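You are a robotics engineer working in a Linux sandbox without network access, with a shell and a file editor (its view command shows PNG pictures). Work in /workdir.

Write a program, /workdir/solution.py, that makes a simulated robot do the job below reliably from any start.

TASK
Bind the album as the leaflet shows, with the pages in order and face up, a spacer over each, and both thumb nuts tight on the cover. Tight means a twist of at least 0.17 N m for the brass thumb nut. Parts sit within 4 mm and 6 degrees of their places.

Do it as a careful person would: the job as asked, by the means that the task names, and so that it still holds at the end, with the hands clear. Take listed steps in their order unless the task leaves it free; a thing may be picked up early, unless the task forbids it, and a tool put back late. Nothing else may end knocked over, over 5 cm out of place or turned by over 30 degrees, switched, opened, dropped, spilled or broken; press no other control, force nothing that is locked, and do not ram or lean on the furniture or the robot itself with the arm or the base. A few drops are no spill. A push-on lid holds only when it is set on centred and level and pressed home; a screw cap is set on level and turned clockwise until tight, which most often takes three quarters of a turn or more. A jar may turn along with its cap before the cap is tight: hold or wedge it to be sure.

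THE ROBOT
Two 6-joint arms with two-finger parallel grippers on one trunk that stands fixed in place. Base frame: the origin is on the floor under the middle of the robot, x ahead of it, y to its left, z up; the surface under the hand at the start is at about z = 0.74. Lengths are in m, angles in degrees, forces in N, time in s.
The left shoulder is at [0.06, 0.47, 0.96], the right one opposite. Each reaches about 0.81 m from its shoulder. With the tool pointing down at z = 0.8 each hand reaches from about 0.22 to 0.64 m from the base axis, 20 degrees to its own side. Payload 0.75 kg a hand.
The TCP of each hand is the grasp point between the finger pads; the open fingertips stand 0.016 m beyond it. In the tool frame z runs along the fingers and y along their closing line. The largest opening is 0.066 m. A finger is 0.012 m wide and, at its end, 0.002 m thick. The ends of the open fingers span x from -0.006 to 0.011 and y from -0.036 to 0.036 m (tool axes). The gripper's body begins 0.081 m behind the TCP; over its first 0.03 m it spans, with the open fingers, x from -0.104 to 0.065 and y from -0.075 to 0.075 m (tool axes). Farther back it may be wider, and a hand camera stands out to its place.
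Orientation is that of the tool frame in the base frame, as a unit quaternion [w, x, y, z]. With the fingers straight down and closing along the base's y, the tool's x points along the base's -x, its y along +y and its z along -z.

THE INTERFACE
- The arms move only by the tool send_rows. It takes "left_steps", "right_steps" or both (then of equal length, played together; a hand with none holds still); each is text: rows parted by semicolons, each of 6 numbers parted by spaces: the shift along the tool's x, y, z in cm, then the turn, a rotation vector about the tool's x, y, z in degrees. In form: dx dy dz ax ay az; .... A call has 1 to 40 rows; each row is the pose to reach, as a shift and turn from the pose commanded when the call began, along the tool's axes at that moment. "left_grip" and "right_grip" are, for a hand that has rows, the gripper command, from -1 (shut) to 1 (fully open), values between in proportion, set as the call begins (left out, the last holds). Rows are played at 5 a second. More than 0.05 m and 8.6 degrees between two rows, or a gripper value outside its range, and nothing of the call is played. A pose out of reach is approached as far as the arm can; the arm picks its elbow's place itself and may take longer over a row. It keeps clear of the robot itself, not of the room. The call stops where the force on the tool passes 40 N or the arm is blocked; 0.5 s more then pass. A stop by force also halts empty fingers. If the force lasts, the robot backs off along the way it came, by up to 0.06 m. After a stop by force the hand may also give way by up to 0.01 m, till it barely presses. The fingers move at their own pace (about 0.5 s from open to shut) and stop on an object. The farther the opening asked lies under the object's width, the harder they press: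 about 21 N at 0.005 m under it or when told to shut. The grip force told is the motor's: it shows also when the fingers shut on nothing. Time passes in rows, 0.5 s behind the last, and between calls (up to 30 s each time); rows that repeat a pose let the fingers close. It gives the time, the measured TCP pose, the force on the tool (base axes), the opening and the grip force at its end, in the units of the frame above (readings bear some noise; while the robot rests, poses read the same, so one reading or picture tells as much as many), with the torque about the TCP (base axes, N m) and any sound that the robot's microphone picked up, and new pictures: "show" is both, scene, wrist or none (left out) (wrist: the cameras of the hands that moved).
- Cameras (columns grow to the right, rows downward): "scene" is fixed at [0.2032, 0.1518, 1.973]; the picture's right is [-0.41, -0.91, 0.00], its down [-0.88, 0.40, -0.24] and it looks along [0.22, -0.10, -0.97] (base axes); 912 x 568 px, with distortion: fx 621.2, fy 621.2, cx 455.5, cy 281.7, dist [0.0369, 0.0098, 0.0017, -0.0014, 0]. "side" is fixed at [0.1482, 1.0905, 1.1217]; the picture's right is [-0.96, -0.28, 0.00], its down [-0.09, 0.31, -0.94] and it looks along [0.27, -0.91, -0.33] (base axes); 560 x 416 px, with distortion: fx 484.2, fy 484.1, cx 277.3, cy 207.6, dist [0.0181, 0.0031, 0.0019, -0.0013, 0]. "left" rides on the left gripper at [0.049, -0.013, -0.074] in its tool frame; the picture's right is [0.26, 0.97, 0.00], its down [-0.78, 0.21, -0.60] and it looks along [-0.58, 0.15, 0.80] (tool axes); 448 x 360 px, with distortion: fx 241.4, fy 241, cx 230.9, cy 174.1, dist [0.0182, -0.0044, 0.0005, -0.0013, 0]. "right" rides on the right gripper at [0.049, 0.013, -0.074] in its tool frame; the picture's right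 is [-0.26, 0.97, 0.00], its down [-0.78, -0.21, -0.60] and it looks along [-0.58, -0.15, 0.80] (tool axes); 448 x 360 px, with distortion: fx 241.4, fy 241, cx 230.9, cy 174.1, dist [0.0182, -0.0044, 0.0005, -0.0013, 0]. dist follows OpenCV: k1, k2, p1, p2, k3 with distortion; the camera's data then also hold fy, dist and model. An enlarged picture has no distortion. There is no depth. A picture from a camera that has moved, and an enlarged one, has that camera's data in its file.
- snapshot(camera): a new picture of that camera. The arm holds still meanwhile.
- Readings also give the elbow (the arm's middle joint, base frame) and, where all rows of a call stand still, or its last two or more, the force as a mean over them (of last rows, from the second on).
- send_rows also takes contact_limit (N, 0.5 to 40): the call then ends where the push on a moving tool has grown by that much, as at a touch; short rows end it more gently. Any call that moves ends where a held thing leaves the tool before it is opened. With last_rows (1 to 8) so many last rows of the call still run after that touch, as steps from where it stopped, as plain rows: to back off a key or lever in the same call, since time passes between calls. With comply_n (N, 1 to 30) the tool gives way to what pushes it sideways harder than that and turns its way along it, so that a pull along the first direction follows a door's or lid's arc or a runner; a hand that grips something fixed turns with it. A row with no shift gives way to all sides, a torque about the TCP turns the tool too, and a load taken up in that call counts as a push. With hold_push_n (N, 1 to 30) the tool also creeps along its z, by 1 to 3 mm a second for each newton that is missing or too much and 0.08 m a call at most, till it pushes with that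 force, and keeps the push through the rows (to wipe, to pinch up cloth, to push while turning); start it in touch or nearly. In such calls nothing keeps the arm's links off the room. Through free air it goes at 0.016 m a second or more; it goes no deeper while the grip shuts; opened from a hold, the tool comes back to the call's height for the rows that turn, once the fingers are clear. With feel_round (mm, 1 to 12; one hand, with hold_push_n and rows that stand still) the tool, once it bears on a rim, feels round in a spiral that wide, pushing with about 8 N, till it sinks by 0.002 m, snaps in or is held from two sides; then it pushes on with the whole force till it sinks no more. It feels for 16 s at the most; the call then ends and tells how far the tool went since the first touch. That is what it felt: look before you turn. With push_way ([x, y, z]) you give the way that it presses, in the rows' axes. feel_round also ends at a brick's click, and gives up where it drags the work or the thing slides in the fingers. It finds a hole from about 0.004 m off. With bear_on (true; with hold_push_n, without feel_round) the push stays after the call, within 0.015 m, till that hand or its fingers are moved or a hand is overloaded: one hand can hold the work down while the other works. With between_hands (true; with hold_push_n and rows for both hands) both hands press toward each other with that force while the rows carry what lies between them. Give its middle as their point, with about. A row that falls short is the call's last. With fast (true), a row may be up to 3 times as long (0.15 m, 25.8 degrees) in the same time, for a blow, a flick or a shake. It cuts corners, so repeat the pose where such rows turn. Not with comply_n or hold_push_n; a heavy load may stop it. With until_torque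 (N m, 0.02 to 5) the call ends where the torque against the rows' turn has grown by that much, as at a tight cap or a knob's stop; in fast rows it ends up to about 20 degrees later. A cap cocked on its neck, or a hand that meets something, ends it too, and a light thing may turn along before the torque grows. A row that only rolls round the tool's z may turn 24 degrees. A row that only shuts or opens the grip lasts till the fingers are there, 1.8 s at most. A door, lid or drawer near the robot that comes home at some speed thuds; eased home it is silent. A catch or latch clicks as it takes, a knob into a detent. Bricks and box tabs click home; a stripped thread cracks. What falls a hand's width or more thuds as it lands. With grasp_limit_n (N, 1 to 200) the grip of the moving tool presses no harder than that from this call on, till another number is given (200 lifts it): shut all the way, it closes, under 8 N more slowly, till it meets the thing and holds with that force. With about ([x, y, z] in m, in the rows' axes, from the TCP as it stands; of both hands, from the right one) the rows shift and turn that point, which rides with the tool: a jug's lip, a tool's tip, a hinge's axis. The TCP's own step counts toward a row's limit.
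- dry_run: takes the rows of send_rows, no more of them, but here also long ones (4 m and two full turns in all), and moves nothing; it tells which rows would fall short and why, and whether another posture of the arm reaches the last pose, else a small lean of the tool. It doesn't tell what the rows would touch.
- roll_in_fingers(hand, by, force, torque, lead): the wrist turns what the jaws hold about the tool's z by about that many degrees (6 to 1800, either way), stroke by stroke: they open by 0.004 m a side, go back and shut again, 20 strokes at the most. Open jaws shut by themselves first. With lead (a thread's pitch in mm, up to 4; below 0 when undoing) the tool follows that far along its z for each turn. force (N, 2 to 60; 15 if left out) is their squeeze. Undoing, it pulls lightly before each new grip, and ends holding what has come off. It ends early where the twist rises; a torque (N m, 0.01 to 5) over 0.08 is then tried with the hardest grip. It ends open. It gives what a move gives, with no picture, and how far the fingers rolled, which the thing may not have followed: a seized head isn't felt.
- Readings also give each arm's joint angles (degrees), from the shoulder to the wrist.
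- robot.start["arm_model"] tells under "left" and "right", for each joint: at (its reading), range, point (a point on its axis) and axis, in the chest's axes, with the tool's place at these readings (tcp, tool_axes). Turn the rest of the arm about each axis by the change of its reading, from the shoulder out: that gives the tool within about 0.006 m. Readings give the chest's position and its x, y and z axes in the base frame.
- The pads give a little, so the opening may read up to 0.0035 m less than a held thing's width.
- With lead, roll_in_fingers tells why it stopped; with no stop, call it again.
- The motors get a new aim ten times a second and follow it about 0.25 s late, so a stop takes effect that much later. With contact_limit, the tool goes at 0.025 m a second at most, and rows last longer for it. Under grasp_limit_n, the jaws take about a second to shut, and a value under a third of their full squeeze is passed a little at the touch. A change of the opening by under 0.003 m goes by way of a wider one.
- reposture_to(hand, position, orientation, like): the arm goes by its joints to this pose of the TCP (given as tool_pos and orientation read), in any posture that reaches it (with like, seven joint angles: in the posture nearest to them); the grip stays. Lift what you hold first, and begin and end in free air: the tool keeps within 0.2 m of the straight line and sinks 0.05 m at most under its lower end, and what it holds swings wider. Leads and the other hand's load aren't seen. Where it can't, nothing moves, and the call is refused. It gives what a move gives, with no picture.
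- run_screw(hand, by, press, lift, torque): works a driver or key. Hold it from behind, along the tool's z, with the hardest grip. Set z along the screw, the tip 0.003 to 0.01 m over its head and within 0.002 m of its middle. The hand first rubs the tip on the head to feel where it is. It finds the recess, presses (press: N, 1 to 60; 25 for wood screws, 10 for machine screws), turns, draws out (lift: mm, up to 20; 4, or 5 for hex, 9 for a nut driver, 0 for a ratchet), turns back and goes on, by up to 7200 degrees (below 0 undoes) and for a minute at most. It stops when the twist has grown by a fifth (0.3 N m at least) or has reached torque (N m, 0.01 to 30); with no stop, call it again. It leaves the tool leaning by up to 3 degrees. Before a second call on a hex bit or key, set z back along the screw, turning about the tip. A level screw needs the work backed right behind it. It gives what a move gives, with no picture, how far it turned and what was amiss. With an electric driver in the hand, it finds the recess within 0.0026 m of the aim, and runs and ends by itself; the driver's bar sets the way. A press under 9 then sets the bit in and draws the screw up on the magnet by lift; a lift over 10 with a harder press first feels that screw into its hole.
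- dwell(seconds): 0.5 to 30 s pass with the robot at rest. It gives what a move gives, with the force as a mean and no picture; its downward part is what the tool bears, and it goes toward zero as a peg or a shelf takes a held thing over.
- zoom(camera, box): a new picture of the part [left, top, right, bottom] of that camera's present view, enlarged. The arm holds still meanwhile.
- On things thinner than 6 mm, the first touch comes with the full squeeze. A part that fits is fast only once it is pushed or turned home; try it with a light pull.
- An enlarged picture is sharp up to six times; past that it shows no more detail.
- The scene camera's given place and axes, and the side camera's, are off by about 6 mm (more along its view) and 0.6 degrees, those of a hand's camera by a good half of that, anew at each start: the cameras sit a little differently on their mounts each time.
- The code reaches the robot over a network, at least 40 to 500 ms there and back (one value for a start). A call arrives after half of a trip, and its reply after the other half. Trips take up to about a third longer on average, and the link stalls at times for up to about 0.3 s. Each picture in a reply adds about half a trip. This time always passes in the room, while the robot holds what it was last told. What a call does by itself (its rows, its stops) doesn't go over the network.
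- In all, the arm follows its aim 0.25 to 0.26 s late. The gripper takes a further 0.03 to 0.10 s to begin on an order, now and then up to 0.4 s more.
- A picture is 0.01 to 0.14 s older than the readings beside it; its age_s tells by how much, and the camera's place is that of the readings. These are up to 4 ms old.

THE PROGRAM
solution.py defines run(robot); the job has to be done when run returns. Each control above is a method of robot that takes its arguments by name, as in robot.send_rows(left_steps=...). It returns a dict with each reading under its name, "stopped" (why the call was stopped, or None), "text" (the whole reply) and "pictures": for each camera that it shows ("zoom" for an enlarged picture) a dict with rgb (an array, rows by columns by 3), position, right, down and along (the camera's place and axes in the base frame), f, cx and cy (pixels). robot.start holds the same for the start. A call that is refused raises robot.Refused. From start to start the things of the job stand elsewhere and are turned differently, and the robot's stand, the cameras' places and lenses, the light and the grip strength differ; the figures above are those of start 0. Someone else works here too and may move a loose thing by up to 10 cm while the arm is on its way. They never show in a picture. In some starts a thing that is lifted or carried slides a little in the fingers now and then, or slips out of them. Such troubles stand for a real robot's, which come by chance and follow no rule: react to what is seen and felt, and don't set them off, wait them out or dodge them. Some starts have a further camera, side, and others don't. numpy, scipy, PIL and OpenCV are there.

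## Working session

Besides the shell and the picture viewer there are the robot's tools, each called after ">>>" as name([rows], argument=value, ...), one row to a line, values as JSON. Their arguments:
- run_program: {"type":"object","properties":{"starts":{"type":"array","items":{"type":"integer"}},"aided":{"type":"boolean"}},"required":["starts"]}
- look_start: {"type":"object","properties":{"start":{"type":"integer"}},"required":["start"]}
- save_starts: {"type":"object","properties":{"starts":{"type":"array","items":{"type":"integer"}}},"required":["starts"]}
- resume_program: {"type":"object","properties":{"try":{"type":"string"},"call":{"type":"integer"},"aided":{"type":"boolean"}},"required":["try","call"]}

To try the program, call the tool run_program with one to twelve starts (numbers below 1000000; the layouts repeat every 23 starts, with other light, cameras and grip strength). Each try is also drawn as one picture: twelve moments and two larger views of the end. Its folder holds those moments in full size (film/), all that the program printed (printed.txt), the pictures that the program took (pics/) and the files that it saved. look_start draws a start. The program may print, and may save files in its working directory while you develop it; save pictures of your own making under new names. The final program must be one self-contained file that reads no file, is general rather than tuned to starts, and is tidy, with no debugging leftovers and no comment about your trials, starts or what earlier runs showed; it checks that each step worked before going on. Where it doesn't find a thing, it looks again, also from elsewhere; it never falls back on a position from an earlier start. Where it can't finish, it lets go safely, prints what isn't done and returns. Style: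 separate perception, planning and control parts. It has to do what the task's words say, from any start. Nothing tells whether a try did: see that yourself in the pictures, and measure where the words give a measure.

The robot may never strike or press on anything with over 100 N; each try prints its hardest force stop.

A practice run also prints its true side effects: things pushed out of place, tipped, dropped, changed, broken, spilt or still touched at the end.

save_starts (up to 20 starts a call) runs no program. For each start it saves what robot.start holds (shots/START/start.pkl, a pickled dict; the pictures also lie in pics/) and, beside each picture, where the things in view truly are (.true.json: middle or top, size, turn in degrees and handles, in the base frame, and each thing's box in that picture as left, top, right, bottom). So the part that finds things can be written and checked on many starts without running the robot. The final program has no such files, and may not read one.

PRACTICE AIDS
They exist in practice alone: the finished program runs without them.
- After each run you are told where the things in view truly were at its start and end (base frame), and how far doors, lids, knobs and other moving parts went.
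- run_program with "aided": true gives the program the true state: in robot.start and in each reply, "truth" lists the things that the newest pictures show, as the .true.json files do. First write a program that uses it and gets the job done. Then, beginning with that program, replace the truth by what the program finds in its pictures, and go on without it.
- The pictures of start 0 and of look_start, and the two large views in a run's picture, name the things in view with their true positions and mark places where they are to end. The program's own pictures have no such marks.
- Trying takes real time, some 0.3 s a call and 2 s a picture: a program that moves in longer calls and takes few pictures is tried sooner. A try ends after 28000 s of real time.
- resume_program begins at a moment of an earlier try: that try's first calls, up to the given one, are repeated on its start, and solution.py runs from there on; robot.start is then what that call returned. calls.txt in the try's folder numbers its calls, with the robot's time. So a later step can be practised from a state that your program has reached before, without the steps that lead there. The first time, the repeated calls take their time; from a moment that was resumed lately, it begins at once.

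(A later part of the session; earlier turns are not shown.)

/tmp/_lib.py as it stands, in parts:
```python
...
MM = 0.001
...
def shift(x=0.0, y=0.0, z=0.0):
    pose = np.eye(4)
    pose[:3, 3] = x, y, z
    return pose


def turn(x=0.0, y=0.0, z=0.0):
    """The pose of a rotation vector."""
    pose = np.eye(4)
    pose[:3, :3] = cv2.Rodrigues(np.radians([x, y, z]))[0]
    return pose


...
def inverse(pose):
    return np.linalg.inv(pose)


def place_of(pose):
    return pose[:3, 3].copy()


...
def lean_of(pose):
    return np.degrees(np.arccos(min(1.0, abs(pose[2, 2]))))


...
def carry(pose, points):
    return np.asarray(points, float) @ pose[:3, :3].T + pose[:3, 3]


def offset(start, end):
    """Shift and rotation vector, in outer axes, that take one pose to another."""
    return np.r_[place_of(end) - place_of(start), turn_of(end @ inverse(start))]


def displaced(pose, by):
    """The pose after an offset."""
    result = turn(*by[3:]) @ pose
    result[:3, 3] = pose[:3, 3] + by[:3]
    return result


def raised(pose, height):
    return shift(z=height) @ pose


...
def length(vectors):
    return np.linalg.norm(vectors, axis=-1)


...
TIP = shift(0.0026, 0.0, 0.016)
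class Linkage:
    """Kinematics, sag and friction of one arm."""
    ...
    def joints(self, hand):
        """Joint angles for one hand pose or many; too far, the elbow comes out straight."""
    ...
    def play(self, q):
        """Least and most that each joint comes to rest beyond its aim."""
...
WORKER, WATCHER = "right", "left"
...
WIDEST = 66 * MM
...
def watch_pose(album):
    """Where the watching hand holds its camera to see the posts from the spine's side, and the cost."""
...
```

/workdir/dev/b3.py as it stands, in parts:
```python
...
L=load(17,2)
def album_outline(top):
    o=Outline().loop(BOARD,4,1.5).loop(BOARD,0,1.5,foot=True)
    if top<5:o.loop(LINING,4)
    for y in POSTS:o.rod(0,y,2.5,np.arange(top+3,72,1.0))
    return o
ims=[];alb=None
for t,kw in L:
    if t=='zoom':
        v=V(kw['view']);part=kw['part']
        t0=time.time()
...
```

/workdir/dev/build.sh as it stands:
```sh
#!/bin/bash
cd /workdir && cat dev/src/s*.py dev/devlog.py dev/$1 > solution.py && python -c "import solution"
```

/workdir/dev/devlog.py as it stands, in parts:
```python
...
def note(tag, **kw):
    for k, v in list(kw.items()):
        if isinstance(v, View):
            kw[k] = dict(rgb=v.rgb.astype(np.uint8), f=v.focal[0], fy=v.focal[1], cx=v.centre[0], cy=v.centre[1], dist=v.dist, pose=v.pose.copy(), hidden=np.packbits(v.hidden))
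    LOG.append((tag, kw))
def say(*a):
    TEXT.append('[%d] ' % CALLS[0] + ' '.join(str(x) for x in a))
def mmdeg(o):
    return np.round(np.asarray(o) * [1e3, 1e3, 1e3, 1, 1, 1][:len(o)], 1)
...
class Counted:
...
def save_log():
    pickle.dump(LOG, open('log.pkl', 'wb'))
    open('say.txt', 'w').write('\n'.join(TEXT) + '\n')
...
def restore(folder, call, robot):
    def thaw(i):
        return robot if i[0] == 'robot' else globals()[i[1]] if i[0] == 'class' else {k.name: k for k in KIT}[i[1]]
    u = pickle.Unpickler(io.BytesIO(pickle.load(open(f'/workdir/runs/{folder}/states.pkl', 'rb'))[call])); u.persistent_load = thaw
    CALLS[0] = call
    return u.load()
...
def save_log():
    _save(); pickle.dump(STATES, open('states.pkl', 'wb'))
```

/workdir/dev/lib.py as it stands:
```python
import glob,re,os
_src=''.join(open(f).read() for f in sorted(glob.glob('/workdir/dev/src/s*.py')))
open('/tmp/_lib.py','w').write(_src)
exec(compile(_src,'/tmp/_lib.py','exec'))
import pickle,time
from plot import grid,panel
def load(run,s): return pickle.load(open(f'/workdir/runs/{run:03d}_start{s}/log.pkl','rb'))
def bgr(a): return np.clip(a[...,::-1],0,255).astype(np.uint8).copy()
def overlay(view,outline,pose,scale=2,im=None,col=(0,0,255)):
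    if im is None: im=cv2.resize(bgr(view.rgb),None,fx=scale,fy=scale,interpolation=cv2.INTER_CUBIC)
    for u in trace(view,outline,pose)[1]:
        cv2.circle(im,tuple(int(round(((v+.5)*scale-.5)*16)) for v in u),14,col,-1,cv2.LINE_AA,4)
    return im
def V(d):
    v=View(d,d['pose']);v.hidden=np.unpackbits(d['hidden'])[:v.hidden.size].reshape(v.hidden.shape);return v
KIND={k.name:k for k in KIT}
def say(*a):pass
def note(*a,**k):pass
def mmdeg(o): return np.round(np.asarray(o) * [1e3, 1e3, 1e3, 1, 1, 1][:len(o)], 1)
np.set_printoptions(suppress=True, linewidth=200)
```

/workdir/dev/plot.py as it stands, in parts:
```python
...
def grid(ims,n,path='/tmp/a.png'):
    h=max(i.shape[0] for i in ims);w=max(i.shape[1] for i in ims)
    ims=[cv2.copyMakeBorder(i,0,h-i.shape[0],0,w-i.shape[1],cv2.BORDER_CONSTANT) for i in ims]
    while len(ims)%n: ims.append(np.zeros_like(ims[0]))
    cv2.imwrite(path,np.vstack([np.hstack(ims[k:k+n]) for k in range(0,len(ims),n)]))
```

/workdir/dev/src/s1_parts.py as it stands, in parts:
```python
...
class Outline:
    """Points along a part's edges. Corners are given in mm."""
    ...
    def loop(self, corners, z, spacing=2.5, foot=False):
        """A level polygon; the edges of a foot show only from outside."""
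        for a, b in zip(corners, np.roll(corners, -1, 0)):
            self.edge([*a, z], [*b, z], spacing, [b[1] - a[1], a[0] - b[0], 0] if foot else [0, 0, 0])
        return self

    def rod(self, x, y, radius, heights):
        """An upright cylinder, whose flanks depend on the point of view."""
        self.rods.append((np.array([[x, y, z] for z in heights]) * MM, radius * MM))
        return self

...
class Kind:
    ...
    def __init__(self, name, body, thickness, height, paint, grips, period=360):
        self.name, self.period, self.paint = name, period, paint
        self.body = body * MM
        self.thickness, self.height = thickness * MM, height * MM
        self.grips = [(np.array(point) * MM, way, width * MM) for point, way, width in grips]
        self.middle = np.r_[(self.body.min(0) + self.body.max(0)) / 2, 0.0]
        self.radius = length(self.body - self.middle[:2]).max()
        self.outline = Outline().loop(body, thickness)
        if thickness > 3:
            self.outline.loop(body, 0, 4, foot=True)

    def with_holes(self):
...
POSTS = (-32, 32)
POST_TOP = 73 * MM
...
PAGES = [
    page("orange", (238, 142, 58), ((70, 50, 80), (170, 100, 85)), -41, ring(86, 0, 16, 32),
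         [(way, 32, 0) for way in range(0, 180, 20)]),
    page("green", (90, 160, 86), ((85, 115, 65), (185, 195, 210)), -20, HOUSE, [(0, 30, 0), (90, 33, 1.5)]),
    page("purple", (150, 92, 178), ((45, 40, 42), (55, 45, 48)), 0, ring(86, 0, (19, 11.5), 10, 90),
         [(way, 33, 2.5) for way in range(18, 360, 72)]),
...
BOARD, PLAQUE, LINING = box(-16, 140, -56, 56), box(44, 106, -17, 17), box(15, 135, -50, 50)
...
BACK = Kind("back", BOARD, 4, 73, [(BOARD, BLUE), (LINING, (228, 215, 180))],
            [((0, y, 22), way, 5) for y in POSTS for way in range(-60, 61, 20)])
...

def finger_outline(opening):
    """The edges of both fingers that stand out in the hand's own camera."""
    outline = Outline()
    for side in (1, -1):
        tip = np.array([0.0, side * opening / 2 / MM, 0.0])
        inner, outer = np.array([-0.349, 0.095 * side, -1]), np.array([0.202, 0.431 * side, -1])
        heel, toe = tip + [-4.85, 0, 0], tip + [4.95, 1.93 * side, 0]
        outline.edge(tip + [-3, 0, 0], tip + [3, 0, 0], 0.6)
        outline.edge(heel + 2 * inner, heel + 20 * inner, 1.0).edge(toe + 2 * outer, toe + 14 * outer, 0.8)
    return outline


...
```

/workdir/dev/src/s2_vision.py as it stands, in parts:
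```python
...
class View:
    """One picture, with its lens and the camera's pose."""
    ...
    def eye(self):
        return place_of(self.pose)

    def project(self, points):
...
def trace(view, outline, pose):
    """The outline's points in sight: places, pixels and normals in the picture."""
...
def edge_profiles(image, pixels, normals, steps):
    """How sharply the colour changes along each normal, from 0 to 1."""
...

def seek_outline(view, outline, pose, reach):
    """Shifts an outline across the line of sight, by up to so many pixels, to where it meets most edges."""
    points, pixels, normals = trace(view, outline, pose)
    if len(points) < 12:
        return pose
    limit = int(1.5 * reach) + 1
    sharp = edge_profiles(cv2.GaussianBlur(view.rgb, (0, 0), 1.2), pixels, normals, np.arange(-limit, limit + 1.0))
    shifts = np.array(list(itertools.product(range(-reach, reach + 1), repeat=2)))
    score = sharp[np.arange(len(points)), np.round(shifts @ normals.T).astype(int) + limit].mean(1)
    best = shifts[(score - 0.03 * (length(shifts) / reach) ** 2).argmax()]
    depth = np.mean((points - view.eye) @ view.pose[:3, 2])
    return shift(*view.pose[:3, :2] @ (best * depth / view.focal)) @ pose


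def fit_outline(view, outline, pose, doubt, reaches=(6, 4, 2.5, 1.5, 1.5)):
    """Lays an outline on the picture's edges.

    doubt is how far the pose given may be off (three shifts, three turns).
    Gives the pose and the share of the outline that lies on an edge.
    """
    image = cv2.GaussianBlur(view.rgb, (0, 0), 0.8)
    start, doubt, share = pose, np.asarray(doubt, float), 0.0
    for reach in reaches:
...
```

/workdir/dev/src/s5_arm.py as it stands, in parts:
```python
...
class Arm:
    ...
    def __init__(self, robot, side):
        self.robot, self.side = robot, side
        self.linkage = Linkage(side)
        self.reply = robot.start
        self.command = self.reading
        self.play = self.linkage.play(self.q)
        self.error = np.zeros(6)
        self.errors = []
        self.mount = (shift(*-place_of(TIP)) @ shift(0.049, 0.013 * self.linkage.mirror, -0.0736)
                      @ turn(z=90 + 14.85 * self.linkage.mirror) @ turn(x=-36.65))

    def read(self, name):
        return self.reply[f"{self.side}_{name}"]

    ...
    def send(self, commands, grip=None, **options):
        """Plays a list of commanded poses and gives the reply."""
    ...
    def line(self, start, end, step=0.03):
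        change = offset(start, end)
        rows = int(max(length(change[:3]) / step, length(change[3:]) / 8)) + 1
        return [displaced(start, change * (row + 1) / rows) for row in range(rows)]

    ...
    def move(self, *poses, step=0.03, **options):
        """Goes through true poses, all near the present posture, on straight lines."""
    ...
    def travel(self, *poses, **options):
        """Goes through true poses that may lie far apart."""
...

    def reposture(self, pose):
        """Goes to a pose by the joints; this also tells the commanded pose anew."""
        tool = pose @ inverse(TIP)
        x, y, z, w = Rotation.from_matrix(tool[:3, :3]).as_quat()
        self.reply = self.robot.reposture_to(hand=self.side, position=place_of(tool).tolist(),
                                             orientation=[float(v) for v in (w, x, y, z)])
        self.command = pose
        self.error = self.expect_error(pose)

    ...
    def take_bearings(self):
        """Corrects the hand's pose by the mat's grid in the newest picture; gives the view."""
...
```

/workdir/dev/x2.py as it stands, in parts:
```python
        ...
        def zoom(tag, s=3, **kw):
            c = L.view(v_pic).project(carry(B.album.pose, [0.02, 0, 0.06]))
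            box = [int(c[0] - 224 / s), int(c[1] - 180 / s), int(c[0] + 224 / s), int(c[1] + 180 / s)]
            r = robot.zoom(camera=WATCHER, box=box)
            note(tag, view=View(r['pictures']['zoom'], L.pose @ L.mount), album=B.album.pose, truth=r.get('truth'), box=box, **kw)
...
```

View /tmp/a.png

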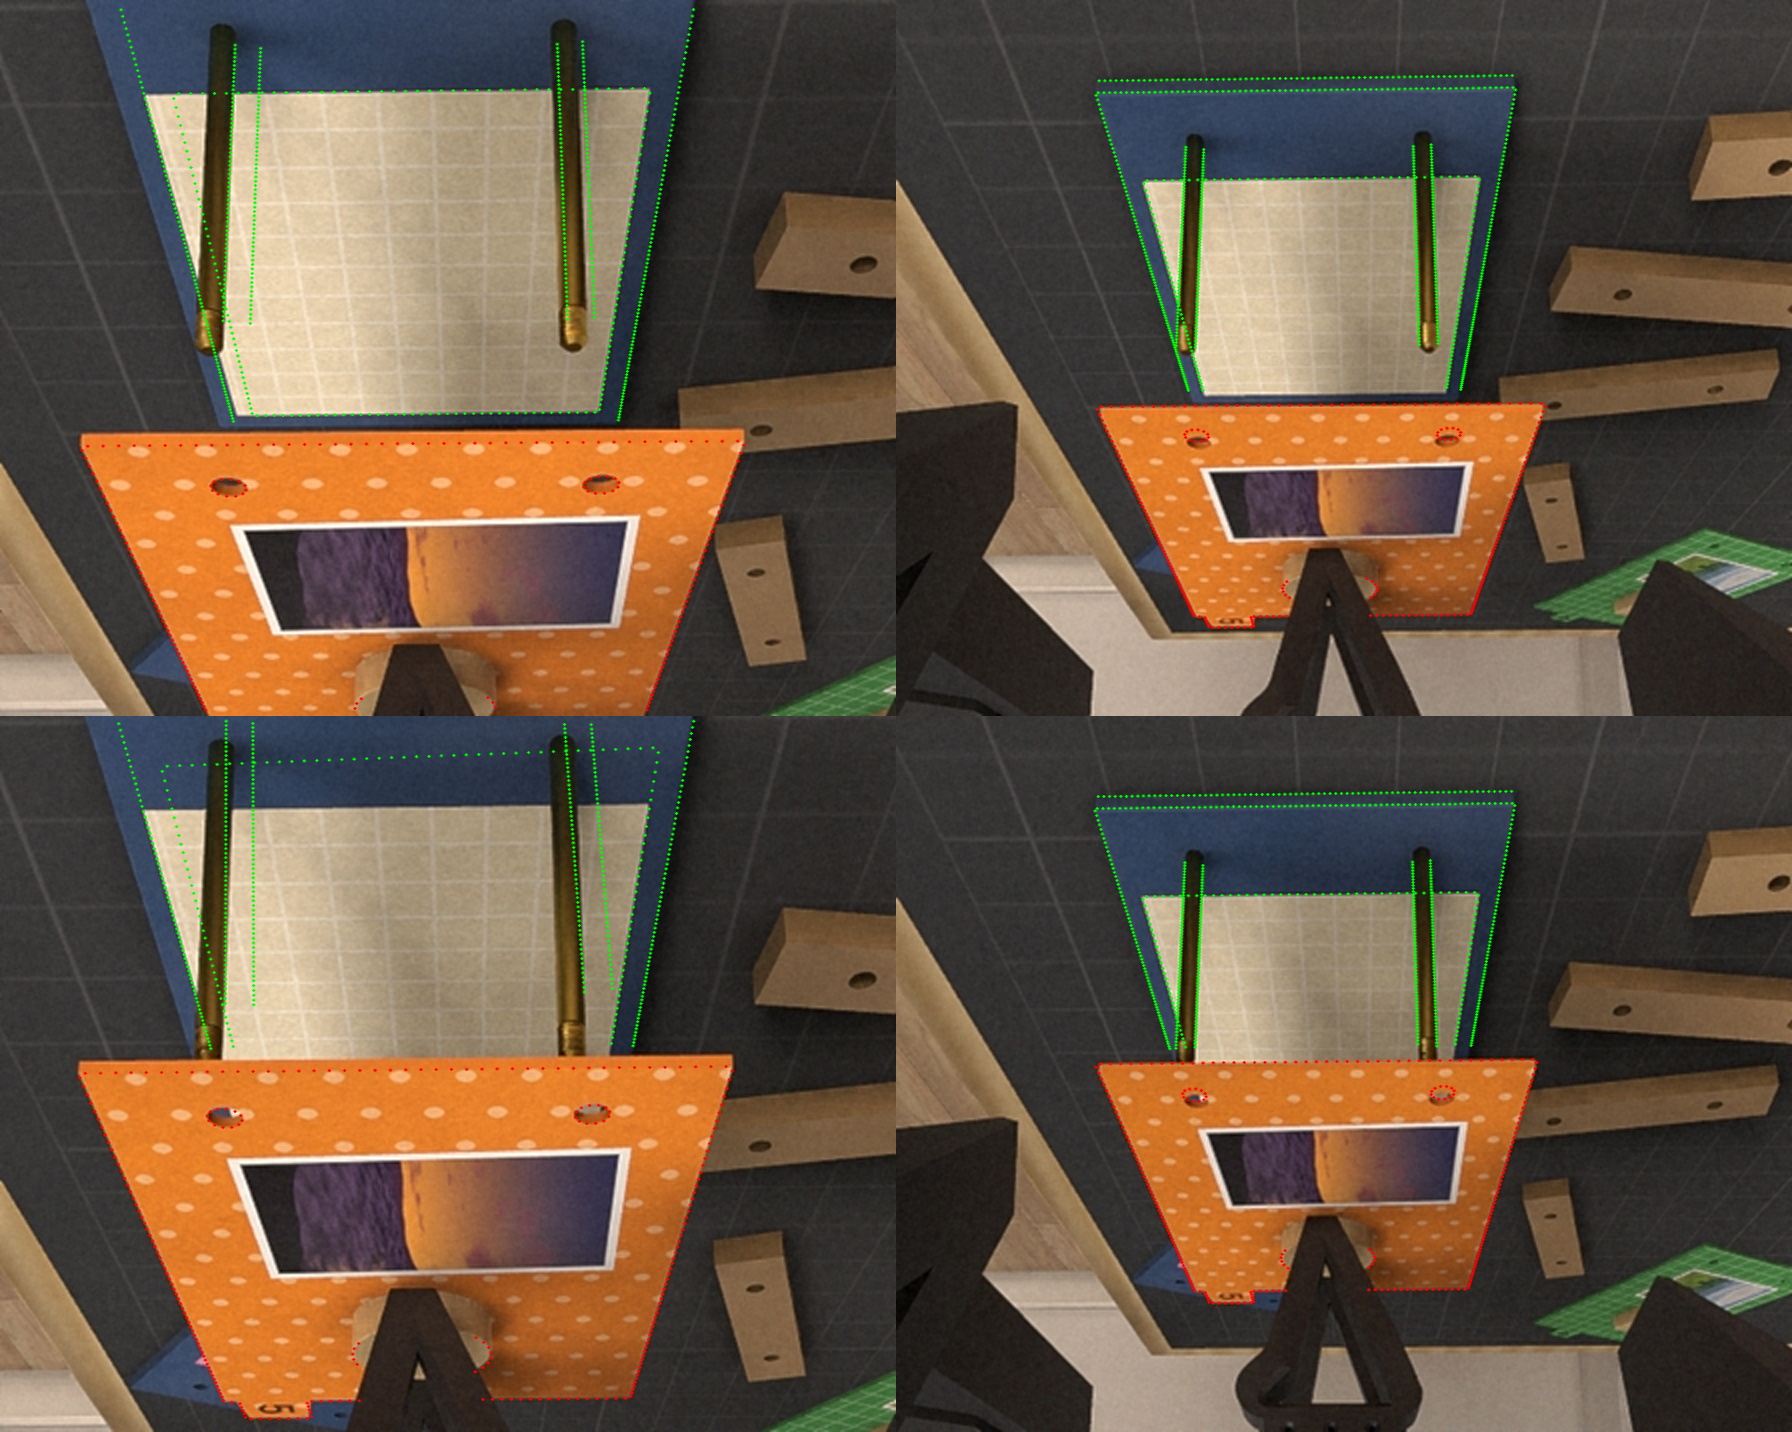

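```bash
cd /workdir; python - <<'EOF'
p='dev/src/s2_vision.py';s=open(p).read()
a=s.index('def seek_outline');b=s.index('def fit_outline(')
s=s[:a]+'''def seek_outline(view, outline, pose, reach):
    """Shifts an outline, by up to three reaches along x, y and z, to where it meets most edges."""
    points, pixels, normals = trace(view, outline, pose)
    if len(points) < 12:
        return pose
    slopes = np.stack([((view.project(points + way * MM) - pixels) * normals).sum(1) / MM for way in np.eye(3)])
    pitch = 1.5 / abs(slopes).max(1)
    shifts = np.stack(np.meshgrid(*(step * np.arange(-(far // step), far // step + 1)
                                    for far, step in zip(reach, pitch))), -1).reshape(-1, 3)
    limit = int(np.dot(reach, abs(slopes)).max()) + 2
    sharp = edge_profiles(cv2.GaussianBlur(view.rgb, (0, 0), 1.2), pixels, normals, np.arange(-limit, limit + 1.0))
    score = sum(profile[np.round(shifts @ slope).astype(int) + limit] for profile, slope in zip(sharp, slopes.T))
    return shift(*shifts[(score / len(points) - 0.03 * (length(shifts) / max(reach)) ** 2).argmax()]) @ pose


'''+s[b:]
open(p,'w').write(s)
p='dev/src/s1_parts.py';s=open(p).read()
s=s.replace('''        self.outline = Outline().loop(body, thickness)
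        if thickness > 3:
            self.outline.loop(body, 0, 4, foot=True)
''','''        self.outline = Outline().loop(body, thickness).loop(body, 0, foot=True)
''')
s=s.replace('''def finger_outline''','''def album_outline(top):
    """The edges of the back that a stack of some height leaves in sight."""
    outline = Outline().loop(BOARD, 4, 1.5).loop(BOARD, 0, 1.5, foot=True)
    for y in POSTS:
        outline.rod(0, y, 2.5, np.arange(top / MM + 2.5, 72, 0.8))
    return outline if top > BACK.thickness else outline.loop(LINING, 4)


def finger_outline''')
open(p,'w').write(s)
p='dev/src/s5_arm.py';s=open(p).read()
s=s.replace('''    def reposture(self''','''    def settle(self, pose, lift=3 * MM, **options):
        """Sinks to a true pose with every joint coming from the same side as always, and learns from the miss."""
        q, below = (self.linkage.joints(displaced(raised(pose, z), -self.error)) for z in (0, -0.01))
        least, most = self.linkage.play(q)
        way = np.where((below - q) * [0, 1, 1, 0, 1, 0] < 0, -1, 1)
        aim = q - np.where(way > 0, least, most) + self.trim
        commands = [self.linkage.hand(aim)]
        if lift:
            run_up = raised(self.linkage.hand(aim - way * (most - least + 0.5)), lift)
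            commands = self.line(self.command, run_up, 0.02) + [run_up] + self.line(run_up, commands[0], 0.005)
        else:
            commands = self.line(self.command, commands[0], 0.004)
        self.send(commands + commands[-1:], **options)
        if lift:
            self.trim = self.trim + 0.8 * np.clip(q - self.q, -1, 1)

    def reposture(self''')
s=s.replace('''        self.errors = []
''','''        self.errors = []
        self.trim = np.zeros(6)
''')
open(p,'w').write(s)
EOF
cat > dev/src/s7_bind.py <<'EOF'


# =============================================================================
# Perception: watching the posts
# =============================================================================

class Watch:
    """The watcher's camera, which tells where a held part is over the posts."""

    def __init__(self, bench):
        self.bench, self.arm = bench, bench.arms[WATCHER]
        self.album = bench.album.pose
        self.box = None

    def take_post(self, top):
        """Brings the camera to the posts, unless it is there, and finds them."""
        hand = watch_pose(self.bench.album.pose)[0]
        for _ in range(3):
            if self.box and length(place_of(self.arm.pose) - place_of(hand)) < 8 * MM and lean_of(inverse(hand) @ self.arm.pose) < 1.5:
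                return
            self.bench.travel(self.arm, hand, grip=WIDEST, show="wrist")
            view = self.arm.take_bearings()
            self.find_album(view, top, 16 * MM)
            corners = view.project(carry(self.album, [[-0.016, 0, 0], [0.14, 0, POST_TOP + 0.006]]))
            middle, tall = corners.mean(0), np.ptp(corners[:, 1]) + 14
            self.box = [int(value) for value in np.r_[middle - [0.62 * tall, tall / 2], middle + [0.62 * tall, tall / 2]].clip(0)]
            say("post", view.gridded, mmdeg(self.arm.error)[2:], self.box)  # DEV

    def find_album(self, view, top, reach):
        if top > BACK.thickness:
            view.blocks.append((self.album, (-15, -55, 4), (139, 55, top / MM)))
        outline = album_outline(top)
        pose = seek_outline(view, outline, self.album, (reach, reach, 0))
        self.album, share = fit_outline(view, outline, pose, (2 * MM, 2 * MM, 0.5 * MM, 0.15, 0.15, 2.0), (4, 2.5, 1.5, 1.5))
        return share

    def locate(self, kind, guess, top, reach):
        """The pose of the held part in the album's frame."""
        picture = self.bench.robot.zoom(camera=WATCHER, box=self.box)["pictures"]["zoom"]
        view = View(picture, self.arm.pose @ self.arm.mount)
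        before = self.album  # DEV
        low, high = kind.body.min(0) / MM, kind.body.max(0) / MM
        pose = seek_outline(view, kind.outline, self.album @ guess, (reach, reach, reach / 2))
        pose, share = fit_outline(view, kind.outline, pose, (3 * MM, 3 * MM, 3 * MM, 1.0, 1.5, 1.5), (5, 3, 2, 1.5, 1.5))
        view.blocks.append((pose, (*low - 1, -1), (*high + 1, kind.thickness / MM + 1)))
        album_share = self.find_album(view, top, 2 * MM)
        note("sight", view=view, kind=kind.name, part=pose, album=self.album, before=before, guess=guess, top=top, reading=self.bench.arms[WORKER].reading, picture={k: v for k, v in picture.items() if k != "rgb"})  # DEV
        say("sight", kind.name, "share %.2f %.2f" % (share, album_share), "rel", np.round(offset(np.eye(4), inverse(self.album) @ pose) * [1e3, 1e3, 1e3, 1, 1, 1], 2), "surprise", mmdeg(offset(guess, inverse(self.album) @ pose)), "album", mmdeg(offset(before, self.album)))  # DEV
        return inverse(self.album) @ pose
EOF
cat > dev/x3.py <<'EOF'

def run(robot):
    robot = Counted(robot); t0 = time.time()
    try:
        B, thing, grasp, hold = restore('017_start2', 54, robot)
        W, L = B.arms[WORKER], B.arms[WATCHER]; W.trim = np.zeros(6)
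        A = B.album.pose
        W.move(raised(A, POST_TOP + 0.025) @ hold)
        watch = Watch(B); watch.take_post(0.004)
        rel = lambda: inverse(A) @ W.pose @ inverse(hold)
        hold = inverse(A @ watch.locate(PAGES[0], rel(), 0.004, 8 * MM)) @ W.pose
        rng = np.random.default_rng(0)
        for k in range(8):
            goal = shift(*(rng.normal(0, 1 * MM, 2) * (k > 0)), POST_TOP + 0.008)
            for i in range(3):
                W.settle(A @ goal @ hold); say('settle', np.round(offset(goal, rel()) * [1e3, 1e3, 1e3, 1, 1, 1], 2))
            watch.locate(PAGES[0], rel(), 0.004, 2 * MM)
            goal = raised(goal, -0.005); W.settle(A @ goal @ hold, 0); say('   sink', np.round(offset(goal, rel()) * [1e3, 1e3, 1e3, 1, 1, 1], 2))
            if k < 3: watch.locate(PAGES[0], rel(), 0.004, 2 * MM)
        r = robot.zoom(camera='left', box=[170, 20, 290, 180]); say(r['pictures']['zoom']['rgb'].shape)
    except Exception:
        say(traceback.format_exc())
    say('real', time.time() - t0)
    save_log()
EOF
dev/build.sh x3.py
```

```text
(no output)
```

>>> resume_program(try="017_start2", call=54)

```text
start 2: the program ran to its end; ended at 197 s after 47 calls; force stops 0; side effects: album orange page is still touched; picture: runs/018_start2/film.png
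truly, at the start (base frame, m): album back middle [0.384, 0.013, 0.777], turned -101.0 degrees; orange album page middle [0.286, 0.199, 0.745], turned -89.0 degrees; album spacer middle [0.525, -0.14, 0.744], turned 94.0 degrees; green album page middle [0.318, -0.204, 0.745], turned -76.0 degrees; album spacer middle [0.495, -0.203, 0.744], turned -97.0 degrees; purple album page middle [0.57, 0.49, 0.745], turned 119.0 degrees; album spacer middle [0.485, -0.266, 0.744], turned -80.0 degrees; yellow album page middle [0.316, 0.431, 0.745], turned -91.0 degrees; album spacer middle [0.551, -0.077, 0.744], turned -107.0 degrees; pink album page middle [0.487, 0.223, 0.745], turned -73.0 degrees; album spacer middle [0.48, -0.394, 0.744], turned -163.0 degrees; album cover middle [0.326, -0.425, 0.747], turned 58.0 degrees; brass thumb nut middle [0.509, 0.096, 0.746], turned -37.0 degrees; brass thumb nut middle [0.281, 0.043, 0.746], turned 38.0 degrees
truly, at the end (base frame, m): album back middle [0.358, -0.197, 0.777], turned -90.0 degrees; orange album page middle [0.356, -0.207, 0.821], turned -90.0 degrees; album spacer middle [0.525, -0.14, 0.744], turned 94.0 degrees; green album page middle [0.577, -0.517, 0.745], turned -119.0 degrees; album spacer middle [0.495, -0.203, 0.744], turned -97.0 degrees; purple album page middle [0.57, 0.49, 0.745], turned 119.0 degrees; album spacer middle [0.485, -0.266, 0.744], turned -80.0 degrees; yellow album page middle [0.316, 0.431, 0.745], turned -91.0 degrees; album spacer middle [0.551, -0.077, 0.744], turned -107.0 degrees; pink album page middle [0.487, 0.223, 0.745], turned -73.0 degrees; album spacer middle [0.48, -0.394, 0.744], turned -163.0 degrees; album cover middle [0.326, -0.425, 0.747], turned 58.0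 degrees; brass thumb nut middle [0.509, 0.096, 0.746], turned -37.0 degrees; brass thumb nut middle [0.281, 0.043, 0.746], turned 38.0 degrees; album leaflet middle [0.778, 0.038, 0.873], turned -79.0 degrees
```

```bash
cd /workdir; cat runs/018*/say.txt; head -3 runs/017_start2/calls.txt; tail -3 runs/017_start2/calls.txt
```

```text
[56] post True [ 5.8 -3.1  0.7  2.7] [136, 19, 306, 156]
[57] sight orange page share 0.75 0.92 rel [-2.68  4.7  96.76 -0.19 -0.05 -0.5 ] surprise [-2.7  5.3  0.1 -0.   0.2 -0.5] album [ 0.3 -0.5 -0.2 -0.1  0.   0.1]
[58] settle [ 0.51  0.12 -0.32  0.04 -0.05 -0.28]
[59] settle [ 0.33  0.16  0.43  0.03  0.18 -0.04]
[60] settle [-0.26  0.53 -0.81 -0.07 -0.17 -0.05]
[61] sight orange page share 0.88 0.92 rel [ 3.34 -0.18 79.6  -0.25 -0.    0.11] surprise [ 3.6 -0.7 -0.6 -0.2  0.2  0.2] album [-0.7 -0.2 -0.4 -0.1  0.  -0.1]
[62]    sink [ 0.34 -0.17  0.19 -0.07 -0.17 -0.05]
[63] sight orange page share 0.87 0.94 rel [ 3.61 -1.07 75.69 -0.2   0.05  0.13] surprise [ 3.3 -0.9 -0.5 -0.1  0.2  0.2] album [-0.1 -0.1 -0.1 -0.   0.  -0. ]
[64] settle [ 0.19 -0.48 -0.3   0.16 -0.16  0.07]
[65] settle [ 0.11  0.03  0.92 -0.19  0.05  0.18]
[66] settle [ 0.46 -0.   -0.44 -0.07 -0.05 -0.16]
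[67] sight orange page share 0.87 0.93 rel [ 4.67 -0.67 80.05 -0.2   0.29 -0.05] surprise [ 3.6 -0.8 -0.5 -0.1  0.3  0.1] album [-0.5 -0.1 -0.1 -0.  -0.  -0. ]
[68]    sink [ 0.16  0.4  -0.14 -0.07 -0.05 -0.16]
[69] sight orange page share 0.86 0.92 rel [ 4.17 -0.38 75.39 -0.16  0.31 -0.03] surprise [ 3.4 -0.9 -0.5 -0.1  0.4  0.1] album [-0.1 -0.1 -0.1 -0.   0.  -0. ]
[70] settle [-0.17 -0.14 -0.22  0.15 -0.05  0.07]
[71] settle [-0.73 -0.32  0.11 -0.2   0.17 -0.27]
[72] settle [ 0.76  0.86 -0.09 -0.08  0.17 -0.04]
[73] sight orange page share 0.89 0.90 rel [ 3.7   0.3  80.2  -0.25  0.47  0.09] surprise [ 3.5 -0.9 -0.7 -0.2  0.3  0.1] album [-0.3 -0.1 -0.  -0.  -0.1 -0. ]
[74]    sink [-0.75 -0.79  0.71 -0.08  0.17  0.19]
[75] sight orange page share 0.89 0.90 rel [ 2.14 -1.2  76.18 -0.16  0.48  0.32] surprise [ 3.4 -0.8 -0.5 -0.1  0.3  0.1] album [-0. -0. -0. -0.  0. -0.]
[76] settle [ 0.3   0.02 -0.65 -0.19 -0.06 -0.16]
[77] settle [-0.04 -0.28  0.02  0.16 -0.28  0.3 ]
[78] settle [-0.85 -1.14  0.24  0.04  0.06  0.18]
[79] sight orange page share 0.86 0.91 rel [ 4.07 -0.96 80.64 -0.07  0.36  0.3 ] surprise [ 3.6 -0.8 -0.6 -0.1  0.3  0.1] album [-0.2 -0.1 -0.  -0.  -0.  -0. ]
[80]    sink [-0.75 -1.21  0.85  0.15  0.07  0.18]
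[81] settle [0.76 0.05 0.55 0.04 0.06 0.07]
[82] settle [-0.23  0.8  -0.15  0.04  0.07 -0.16]
[83] settle [-0.31  0.33  0.18  0.15 -0.05  0.3 ]
[84] sight orange page share 0.91 0.90 rel [ 2.45 -1.47 80.69 -0.04  0.34  0.35] surprise [ 3.5 -0.5 -0.5 -0.2  0.4  0.1] album [-0.2 -0.1  0.   0.   0.  -0. ]
[85]    sink [-0.7  -0.3   1.1   0.03  0.29 -0.16]
[86] settle [ 0.32 -0.52  0.16 -0.07 -0.05 -0.05]
[87] settle [-0.76 -0.01  0.4  -0.08  0.29 -0.5 ]
[88] settle [ 0.44 -0.21 -0.29  0.27 -0.16  0.41]
[89] sight orange page share 0.89 0.91 rel [ 3.59 -0.7  80.06  0.07  0.2   0.48] surprise [ 3.8 -0.5 -0.6 -0.2  0.4  0.1] album [-0.1 -0.1 -0.   0.   0.  -0. ]
[90]    sink [-0.14 -1.22 -1.55 -0.41 -0.18 -0.05]
[91] settle [ 0.05  0.09 -0.72 -0.07 -0.17  0.18]
[92] settle [ 0.64 -1.04 -0.95 -0.19 -0.06 -0.28]
[93] settle [-0.02  0.63  0.14  0.04  0.06  0.18]
[94] sight orange page share 0.87 0.90 rel [ 1.16 -0.38 80.63 -0.08  0.35  0.27] surprise [ 3.5 -0.8 -0.5 -0.1  0.3  0.1] album [-0.1 -0.1 -0.   0.  -0.  -0. ]
[95]    sink [0.28 0.13 1.34 0.04 0.06 0.18]
[96] settle [-0.59  0.39  0.75  0.04  0.06 -0.04]
[97] settle [ 0.11 -0.11  0.55  0.04  0.06 -0.04]
[98] settle [ 0.05  0.69 -0.13  0.04 -0.05 -0.05]
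[99] sight orange page share 0.89 0.90 rel [ 2.34 -0.68 80.15 -0.11  0.21  0.05] surprise [ 3.5 -0.6 -0.7 -0.1  0.3  0.1] album [-0.1 -0.   0.   0.  -0.  -0. ]
[100]    sink [ 0.58 -0.    0.2   0.04 -0.16 -0.05]
[101] (358, 448, 3)
[101] real 63.27328109741211
1 2.6 s reposture_to
2 2.7 s zoom
3 5.3 s reposture_to
53 119.4 s zoom
54 119.6 s zoom
55 119.8 s snapshot
```

```bash
cd /workdir/dev; cat > b4.py <<'EOF'
from lib import *
import io
L=load(18,2)
lk=Linkage('right')
def thaw(i): return None if i[0]=='robot' else globals()[i[1]] if i[0]=='class' else KIND[i[1]]
u=pickle.Unpickler(io.BytesIO(pickle.load(open('../runs/017_start2/states.pkl','rb'))[54]));u.persistent_load=thaw
B=u.load()[0];W=B.arms['right'];cmd=W.command
for t,kw in L:
    if t=='call' and 'right_steps' in kw['kw']:
        rows=np.array([[float(x) for x in r.split()] for r in kw['kw']['right_steps'].split(';')])
        r=rows[-1];cmd=cmd@inverse(TIP)@shift(*r[:3]/100)@turn(*r[3:])@TIP
        W.reply=kw['reply'];a=lk.joints(cmd)
        print(len(rows),np.round(a,2),np.round(W.q-a,2),np.array(kw['reply']['right_joint angles'])[[0,1,3,4,5,6]])
print(lk.play(a))
ims=[]
for t,kw in [x for x in L if x[0]=='sight'][:2]:
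    v=V(kw['view']);im=overlay(v,KIND[kw['kind']].outline,kw['part']);ims.append(overlay(v,album_outline(kw['top']),kw['album'],2,im,(0,255,0)))
grid(ims,2)
EOF
python b4.py
```

```text
2 [ 38.05  16.   106.59   1.21  56.1   40.71] [ 0.22  1.79  0.77  0.03 -0.01 -0.16] [ 38.3  17.9 107.3   1.2  56.1  40.5]
9 [ 38.63  18.41 109.63   1.35  52.64  40.4 ] [-0.26  0.29  0.08 -0.24  0.01  0.04] [ 38.3  18.8 109.6   1.2  52.6  40.3]
10 [ 38.63  18.45 109.51   1.41  52.72  40.14] [-0.37  0.18  0.21 -0.09 -0.15 -0.18] [ 38.2  18.8 109.6   1.3  52.6  39.9]
10 [ 38.71  18.55 109.39   1.3   52.86  40.26] [-0.32  0.44 -0.08 -0.22  0.07 -0.01] [ 38.4  19.1 109.2   1.1  53.   40.1]
3 [ 38.69  18.95 109.83   1.39  51.88  40.13] [-0.3   0.38 -0.11 -0.3   0.29  0.11] [ 38.4  19.5 109.6   1.1  52.3  40.1]
10 [ 38.6   18.31 109.67   1.38  52.69  40.06] [-0.19  0.33  0.09 -0.48 -0.04  0.21] [ 38.4  18.8 109.6   1.1  52.7  40.1]
10 [ 38.49  18.36 109.57   1.6   52.74  39.87] [-0.35  0.33 -0.12 -0.22  0.29 -0.28] [ 38.1  18.8 109.4   1.4  53.   39.6]
10 [ 38.6   18.37 109.72   1.44  52.49  40.22] [-0.36  0.36 -0.03 -0.25  0.24 -0.08] [ 38.2  18.8 109.7   1.3  52.6  40. ]
3 [ 38.63  18.94 109.93   1.44  51.65  40.11] [-0.39  0.41 -0.13 -0.24  0.36  0.02] [ 38.2  19.4 109.8   1.3  51.9  40. ]
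10 [ 38.74  18.49 109.45   1.43  52.57  40.24] [-0.25  0.33  0.02 -0.42  0.1   0.03] [ 38.4  18.9 109.4   1.1  52.7  40.2]
10 [ 38.66  18.51 109.4    1.57  52.67  40.13] [-0.26  0.36  0.02 -0.06  0.14  0.09] [ 38.4  19.  109.3   1.5  52.8  40. ]
10 [ 38.65  18.49 109.39   1.31  52.67  40.07] [-0.53  0.39  0.05  0.1   0.02 -0.29] [ 38.1  19.  109.4   1.5  52.7  39.7]
3 [ 38.87  19.05 109.61   1.14  51.93  40.33] [-0.45  0.31  0.05  0.29  0.05 -0.51] [ 38.4  19.5 109.6   1.4  52.   39.8]
10 [ 38.6   18.36 109.53   1.12  52.7   40.09] [-0.54  0.49 -0.01  0.16  0.16 -0.18] [ 38.1  19.  109.4   1.3  52.8  39.8]
10 [ 38.65  18.27 109.57   1.04  52.61  40.06] [-0.36  0.48 -0.12 -0.26  0.31 -0.07] [ 38.3  18.8 109.4   0.8  52.9  40. ]
10 [ 38.51  18.27 109.67   1.36  52.47  39.97] [-0.23  0.4   0.   -0.15  0.19 -0.13] [ 38.3  18.8 109.6   1.2  52.7  39.7]
3 [ 38.38  18.92 109.84   1.34  51.7   39.98] [-0.06  0.2   0.15 -0.21  0.09 -0.08] [ 38.3  19.3 109.8   1.2  51.9  39.7]
10 [ 38.82  18.26 109.72   1.34  52.48  40.43] [-0.38  0.27  0.11 -0.13  0.16 -0.33] [ 38.4  18.7 109.7   1.3  52.6  40. ]
10 [ 38.91  18.38 109.61   1.32  52.52  40.59] [-0.39  0.37  0.02 -0.1   0.09 -0.19] [ 38.5  18.9 109.5   1.2  52.6  40.3]
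10 [ 38.94  18.32 109.66   1.29  52.59  40.51] [-0.34  0.4  -0.1  -0.28  0.11 -0.35] [ 38.5  18.9 109.4   1.2  52.7  40. ]
3 [ 38.91  18.87 110.01   1.45  51.75  40.61] [-0.33  0.19  0.09  0.01 -0.08 -0.31] [ 38.6  19.2 110.    1.5  51.7  40.1]
10 [ 38.78  18.42 109.53   1.43  52.68  40.5 ] [-0.34  0.32 -0.01 -0.24  0.21 -0.27] [ 38.4  18.8 109.5   1.3  52.8  40.1]
10 [ 38.77  18.48 109.48   1.42  52.6   40.46] [-0.34  0.24  0.14  0.11 -0.01  0.01] [ 38.4  18.9 109.5   1.5  52.6  40.4]
10 [ 38.76  18.55 109.35   1.14  52.76  40.23] [-0.26  0.22  0.19 -0.34 -0.11 -0.15] [ 38.4  18.9 109.5   0.9  52.6  39.9]
3 [ 38.7   19.18 109.53   1.46  52.04  40.29] [-0.22  0.49  0.05 -0.09  0.2  -0.14] [ 38.4  19.8 109.5   1.4  52.3  40. ]
10 [ 38.92  18.72 109.08   1.45  52.95  40.53] [-0.27  0.41 -0.02 -0.36  0.09 -0.25] [ 38.6  19.2 109.    1.2  53.   40.2]
10 [ 38.92  18.57 109.23   1.53  52.81  40.62] [-0.26  0.35  0.27 -0.24  0.01 -0.  ] [ 38.6  19.  109.4   1.3  52.8  40.5]
10 [ 38.91  18.59 109.03   1.44  52.85  40.44] [-0.35  0.42  0.1  -0.23  0.   -0.34] [ 38.5  19.1 109.    1.3  52.9  40. ]
3 [ 38.98  19.13 109.37   1.44  52.03  40.66] [-0.42  0.24  0.09 -0.21  0.14 -0.56] [ 38.6  19.5 109.4   1.3  52.1  40. ]
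10 [ 38.9   18.38 109.39   1.42  52.76  40.6 ] [-0.31  0.38  0.01 -0.21  0.08 -0.22] [ 38.5  18.9 109.3   1.3  52.9  40.2]
10 [ 38.88  18.4  109.48   1.4   52.7   40.55] [-0.32  0.26  0.12 -0.18  0.03 -0.22] [ 38.5  18.8 109.5   1.3  52.8  40.3]
10 [ 38.89  18.5  109.41   1.38  52.73  40.54] [-0.35  0.36 -0.01 -0.27  0.07 -0.15] [ 38.5  19.  109.3   1.1  52.8  40.3]
3 [ 38.91  19.03 109.74   1.46  51.87  40.46] [-0.32  0.28  0.02 -0.45  0.2   0.03] [ 38.6  19.4 109.7   1.1  52.   40.3]
(array([-0.27      ,  0.34311201, -0.06824643, -0.16787542, -0.13539534, -0.29      ]), array([0.27      , 1.59447677, 0.80985785, 0.13682864, 0.10900333, 0.29      ]))
```

View /tmp/a.png

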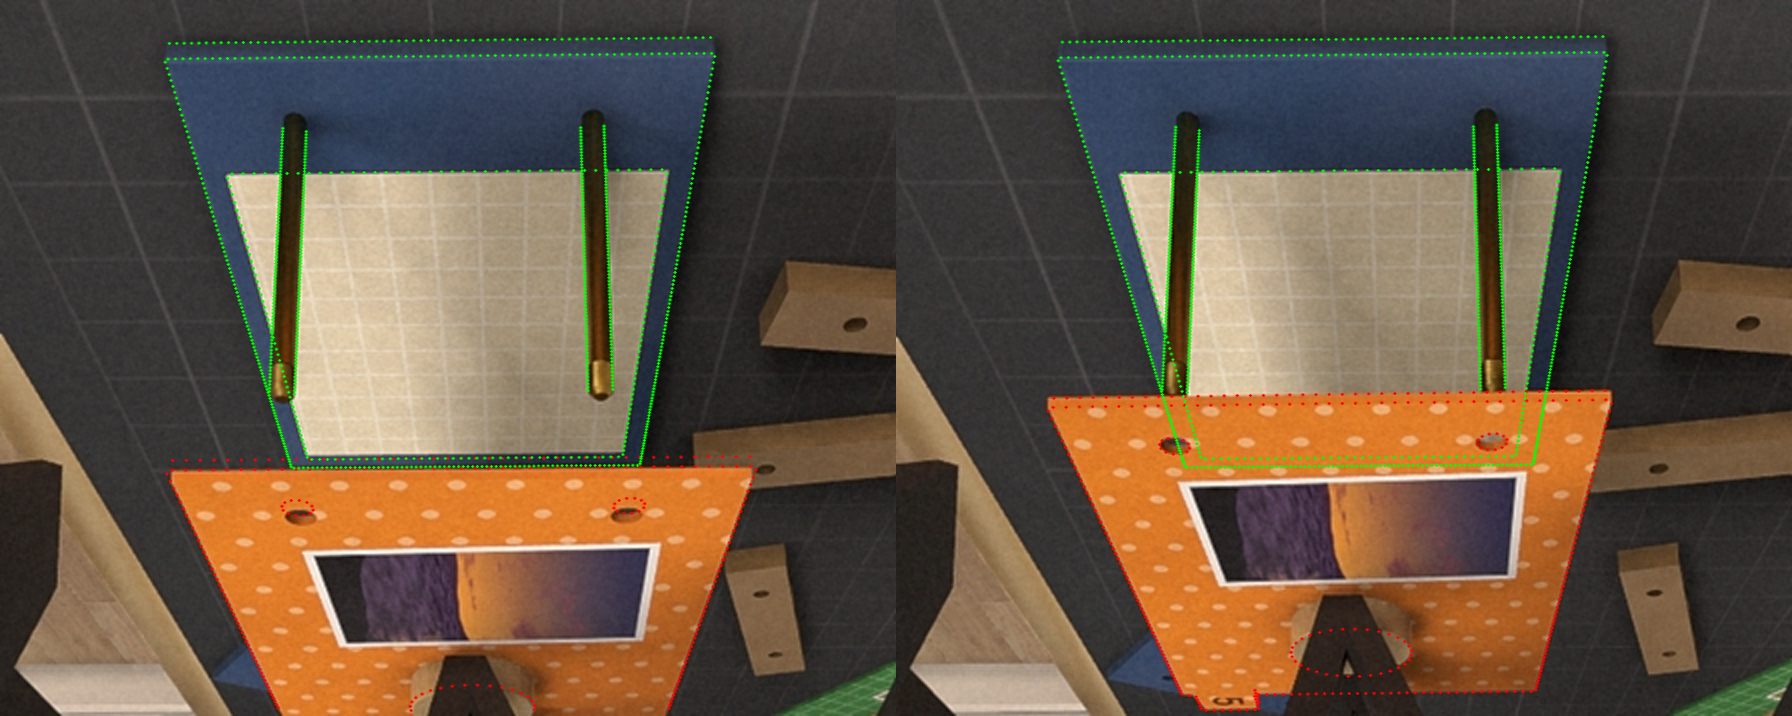

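```bash
cd /workdir; cat > dev/x3.py <<'EOF'

def run(robot):
    robot = Counted(robot); t0 = time.time()
    try:
        B, thing, grasp, hold = restore('017_start2', 54, robot)
        W, L = B.arms[WORKER], B.arms[WATCHER]; W.trim = np.zeros(6)
        A = B.album.pose
        rel = lambda: inverse(A) @ W.pose @ inverse(hold)
        goal = shift(0, 0, POST_TOP + 0.03)
        def show(tag): say(tag, np.round(offset(goal, rel()) * [1e3, 1e3, 1e3, 1, 1, 1], 2), np.round(W.q - W.linkage.joints(W.command), 2))
        for i in range(7):
            W.trim = np.zeros(6); W.settle(A @ goal @ hold); show('A')
        C = W.command
        for i in range(7):
            up = shift(0.008, 0, 0.018) @ C
            W.send([up, up] + W.line(up, C, 0.005) + [C]); show('B')
        for i in range(6):
            up = raised(C, 0.018)
            W.send([up, up] + W.line(up, C, 0.005) + [C]); show('C')
        for i in range(3):
            W.send([C]); show('D')
        for i in range(10):
            W.send([shift(-0.0004 * (i + 1)) @ C]); show('Ex')
        C = W.command
        for i in range(10):
            W.send([shift(z=-0.0005 * (i + 1)) @ C]); show('Ez')
        C = W.command
        for i in range(14):
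            W.send([displaced(C, np.array([0, 0, 0, 0, 0, 0.1 * (i + 1)]))]); show('Eyaw')
    except Exception:
        say(traceback.format_exc())
    say('real', time.time() - t0)
    save_log()
EOF
dev/build.sh x3.py
```

```text
(no output)
```

>>> resume_program(try="017_start2", call=54)

```text
start 2: the program ran to its end; ended at 195 s after 57 calls; force stops 0; side effects: album orange page is still touched; picture: runs/019_start2/film.png
truly, at the start (base frame, m): album back middle [0.384, 0.013, 0.777], turned -101.0 degrees; orange album page middle [0.286, 0.199, 0.745], turned -89.0 degrees; album spacer middle [0.525, -0.14, 0.744], turned 94.0 degrees; green album page middle [0.318, -0.204, 0.745], turned -76.0 degrees; album spacer middle [0.495, -0.203, 0.744], turned -97.0 degrees; purple album page middle [0.57, 0.49, 0.745], turned 119.0 degrees; album spacer middle [0.485, -0.266, 0.744], turned -80.0 degrees; yellow album page middle [0.316, 0.431, 0.745], turned -91.0 degrees; album spacer middle [0.551, -0.077, 0.744], turned -107.0 degrees; pink album page middle [0.487, 0.223, 0.745], turned -73.0 degrees; album spacer middle [0.48, -0.394, 0.744], turned -163.0 degrees; album cover middle [0.326, -0.425, 0.747], turned 58.0 degrees; brass thumb nut middle [0.509, 0.096, 0.746], turned -37.0 degrees; brass thumb nut middle [0.281, 0.043, 0.746], turned 38.0 degrees
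truly, at the end (base frame, m): album back middle [0.358, -0.197, 0.777], turned -90.0 degrees; orange album page middle [0.355, -0.206, 0.839], turned -89.0 degrees; album spacer middle [0.525, -0.14, 0.744], turned 94.0 degrees; green album page middle [0.577, -0.517, 0.745], turned -119.0 degrees; album spacer middle [0.495, -0.203, 0.744], turned -97.0 degrees; purple album page middle [0.57, 0.49, 0.745], turned 119.0 degrees; album spacer middle [0.485, -0.266, 0.744], turned -80.0 degrees; yellow album page middle [0.316, 0.431, 0.745], turned -91.0 degrees; album spacer middle [0.551, -0.077, 0.744], turned -107.0 degrees; pink album page middle [0.487, 0.223, 0.745], turned -73.0 degrees; album spacer middle [0.48, -0.394, 0.744], turned -163.0 degrees; album cover middle [0.326, -0.425, 0.747], turned 58.0 degrees; brass thumb nut middle [0.509, 0.096, 0.746], turned -37.0 degrees; brass thumb nut middle [0.281, 0.043, 0.746], turned 38.0 degrees; album leaflet middle [0.778, 0.038, 0.873], turned -79.0 degrees
```

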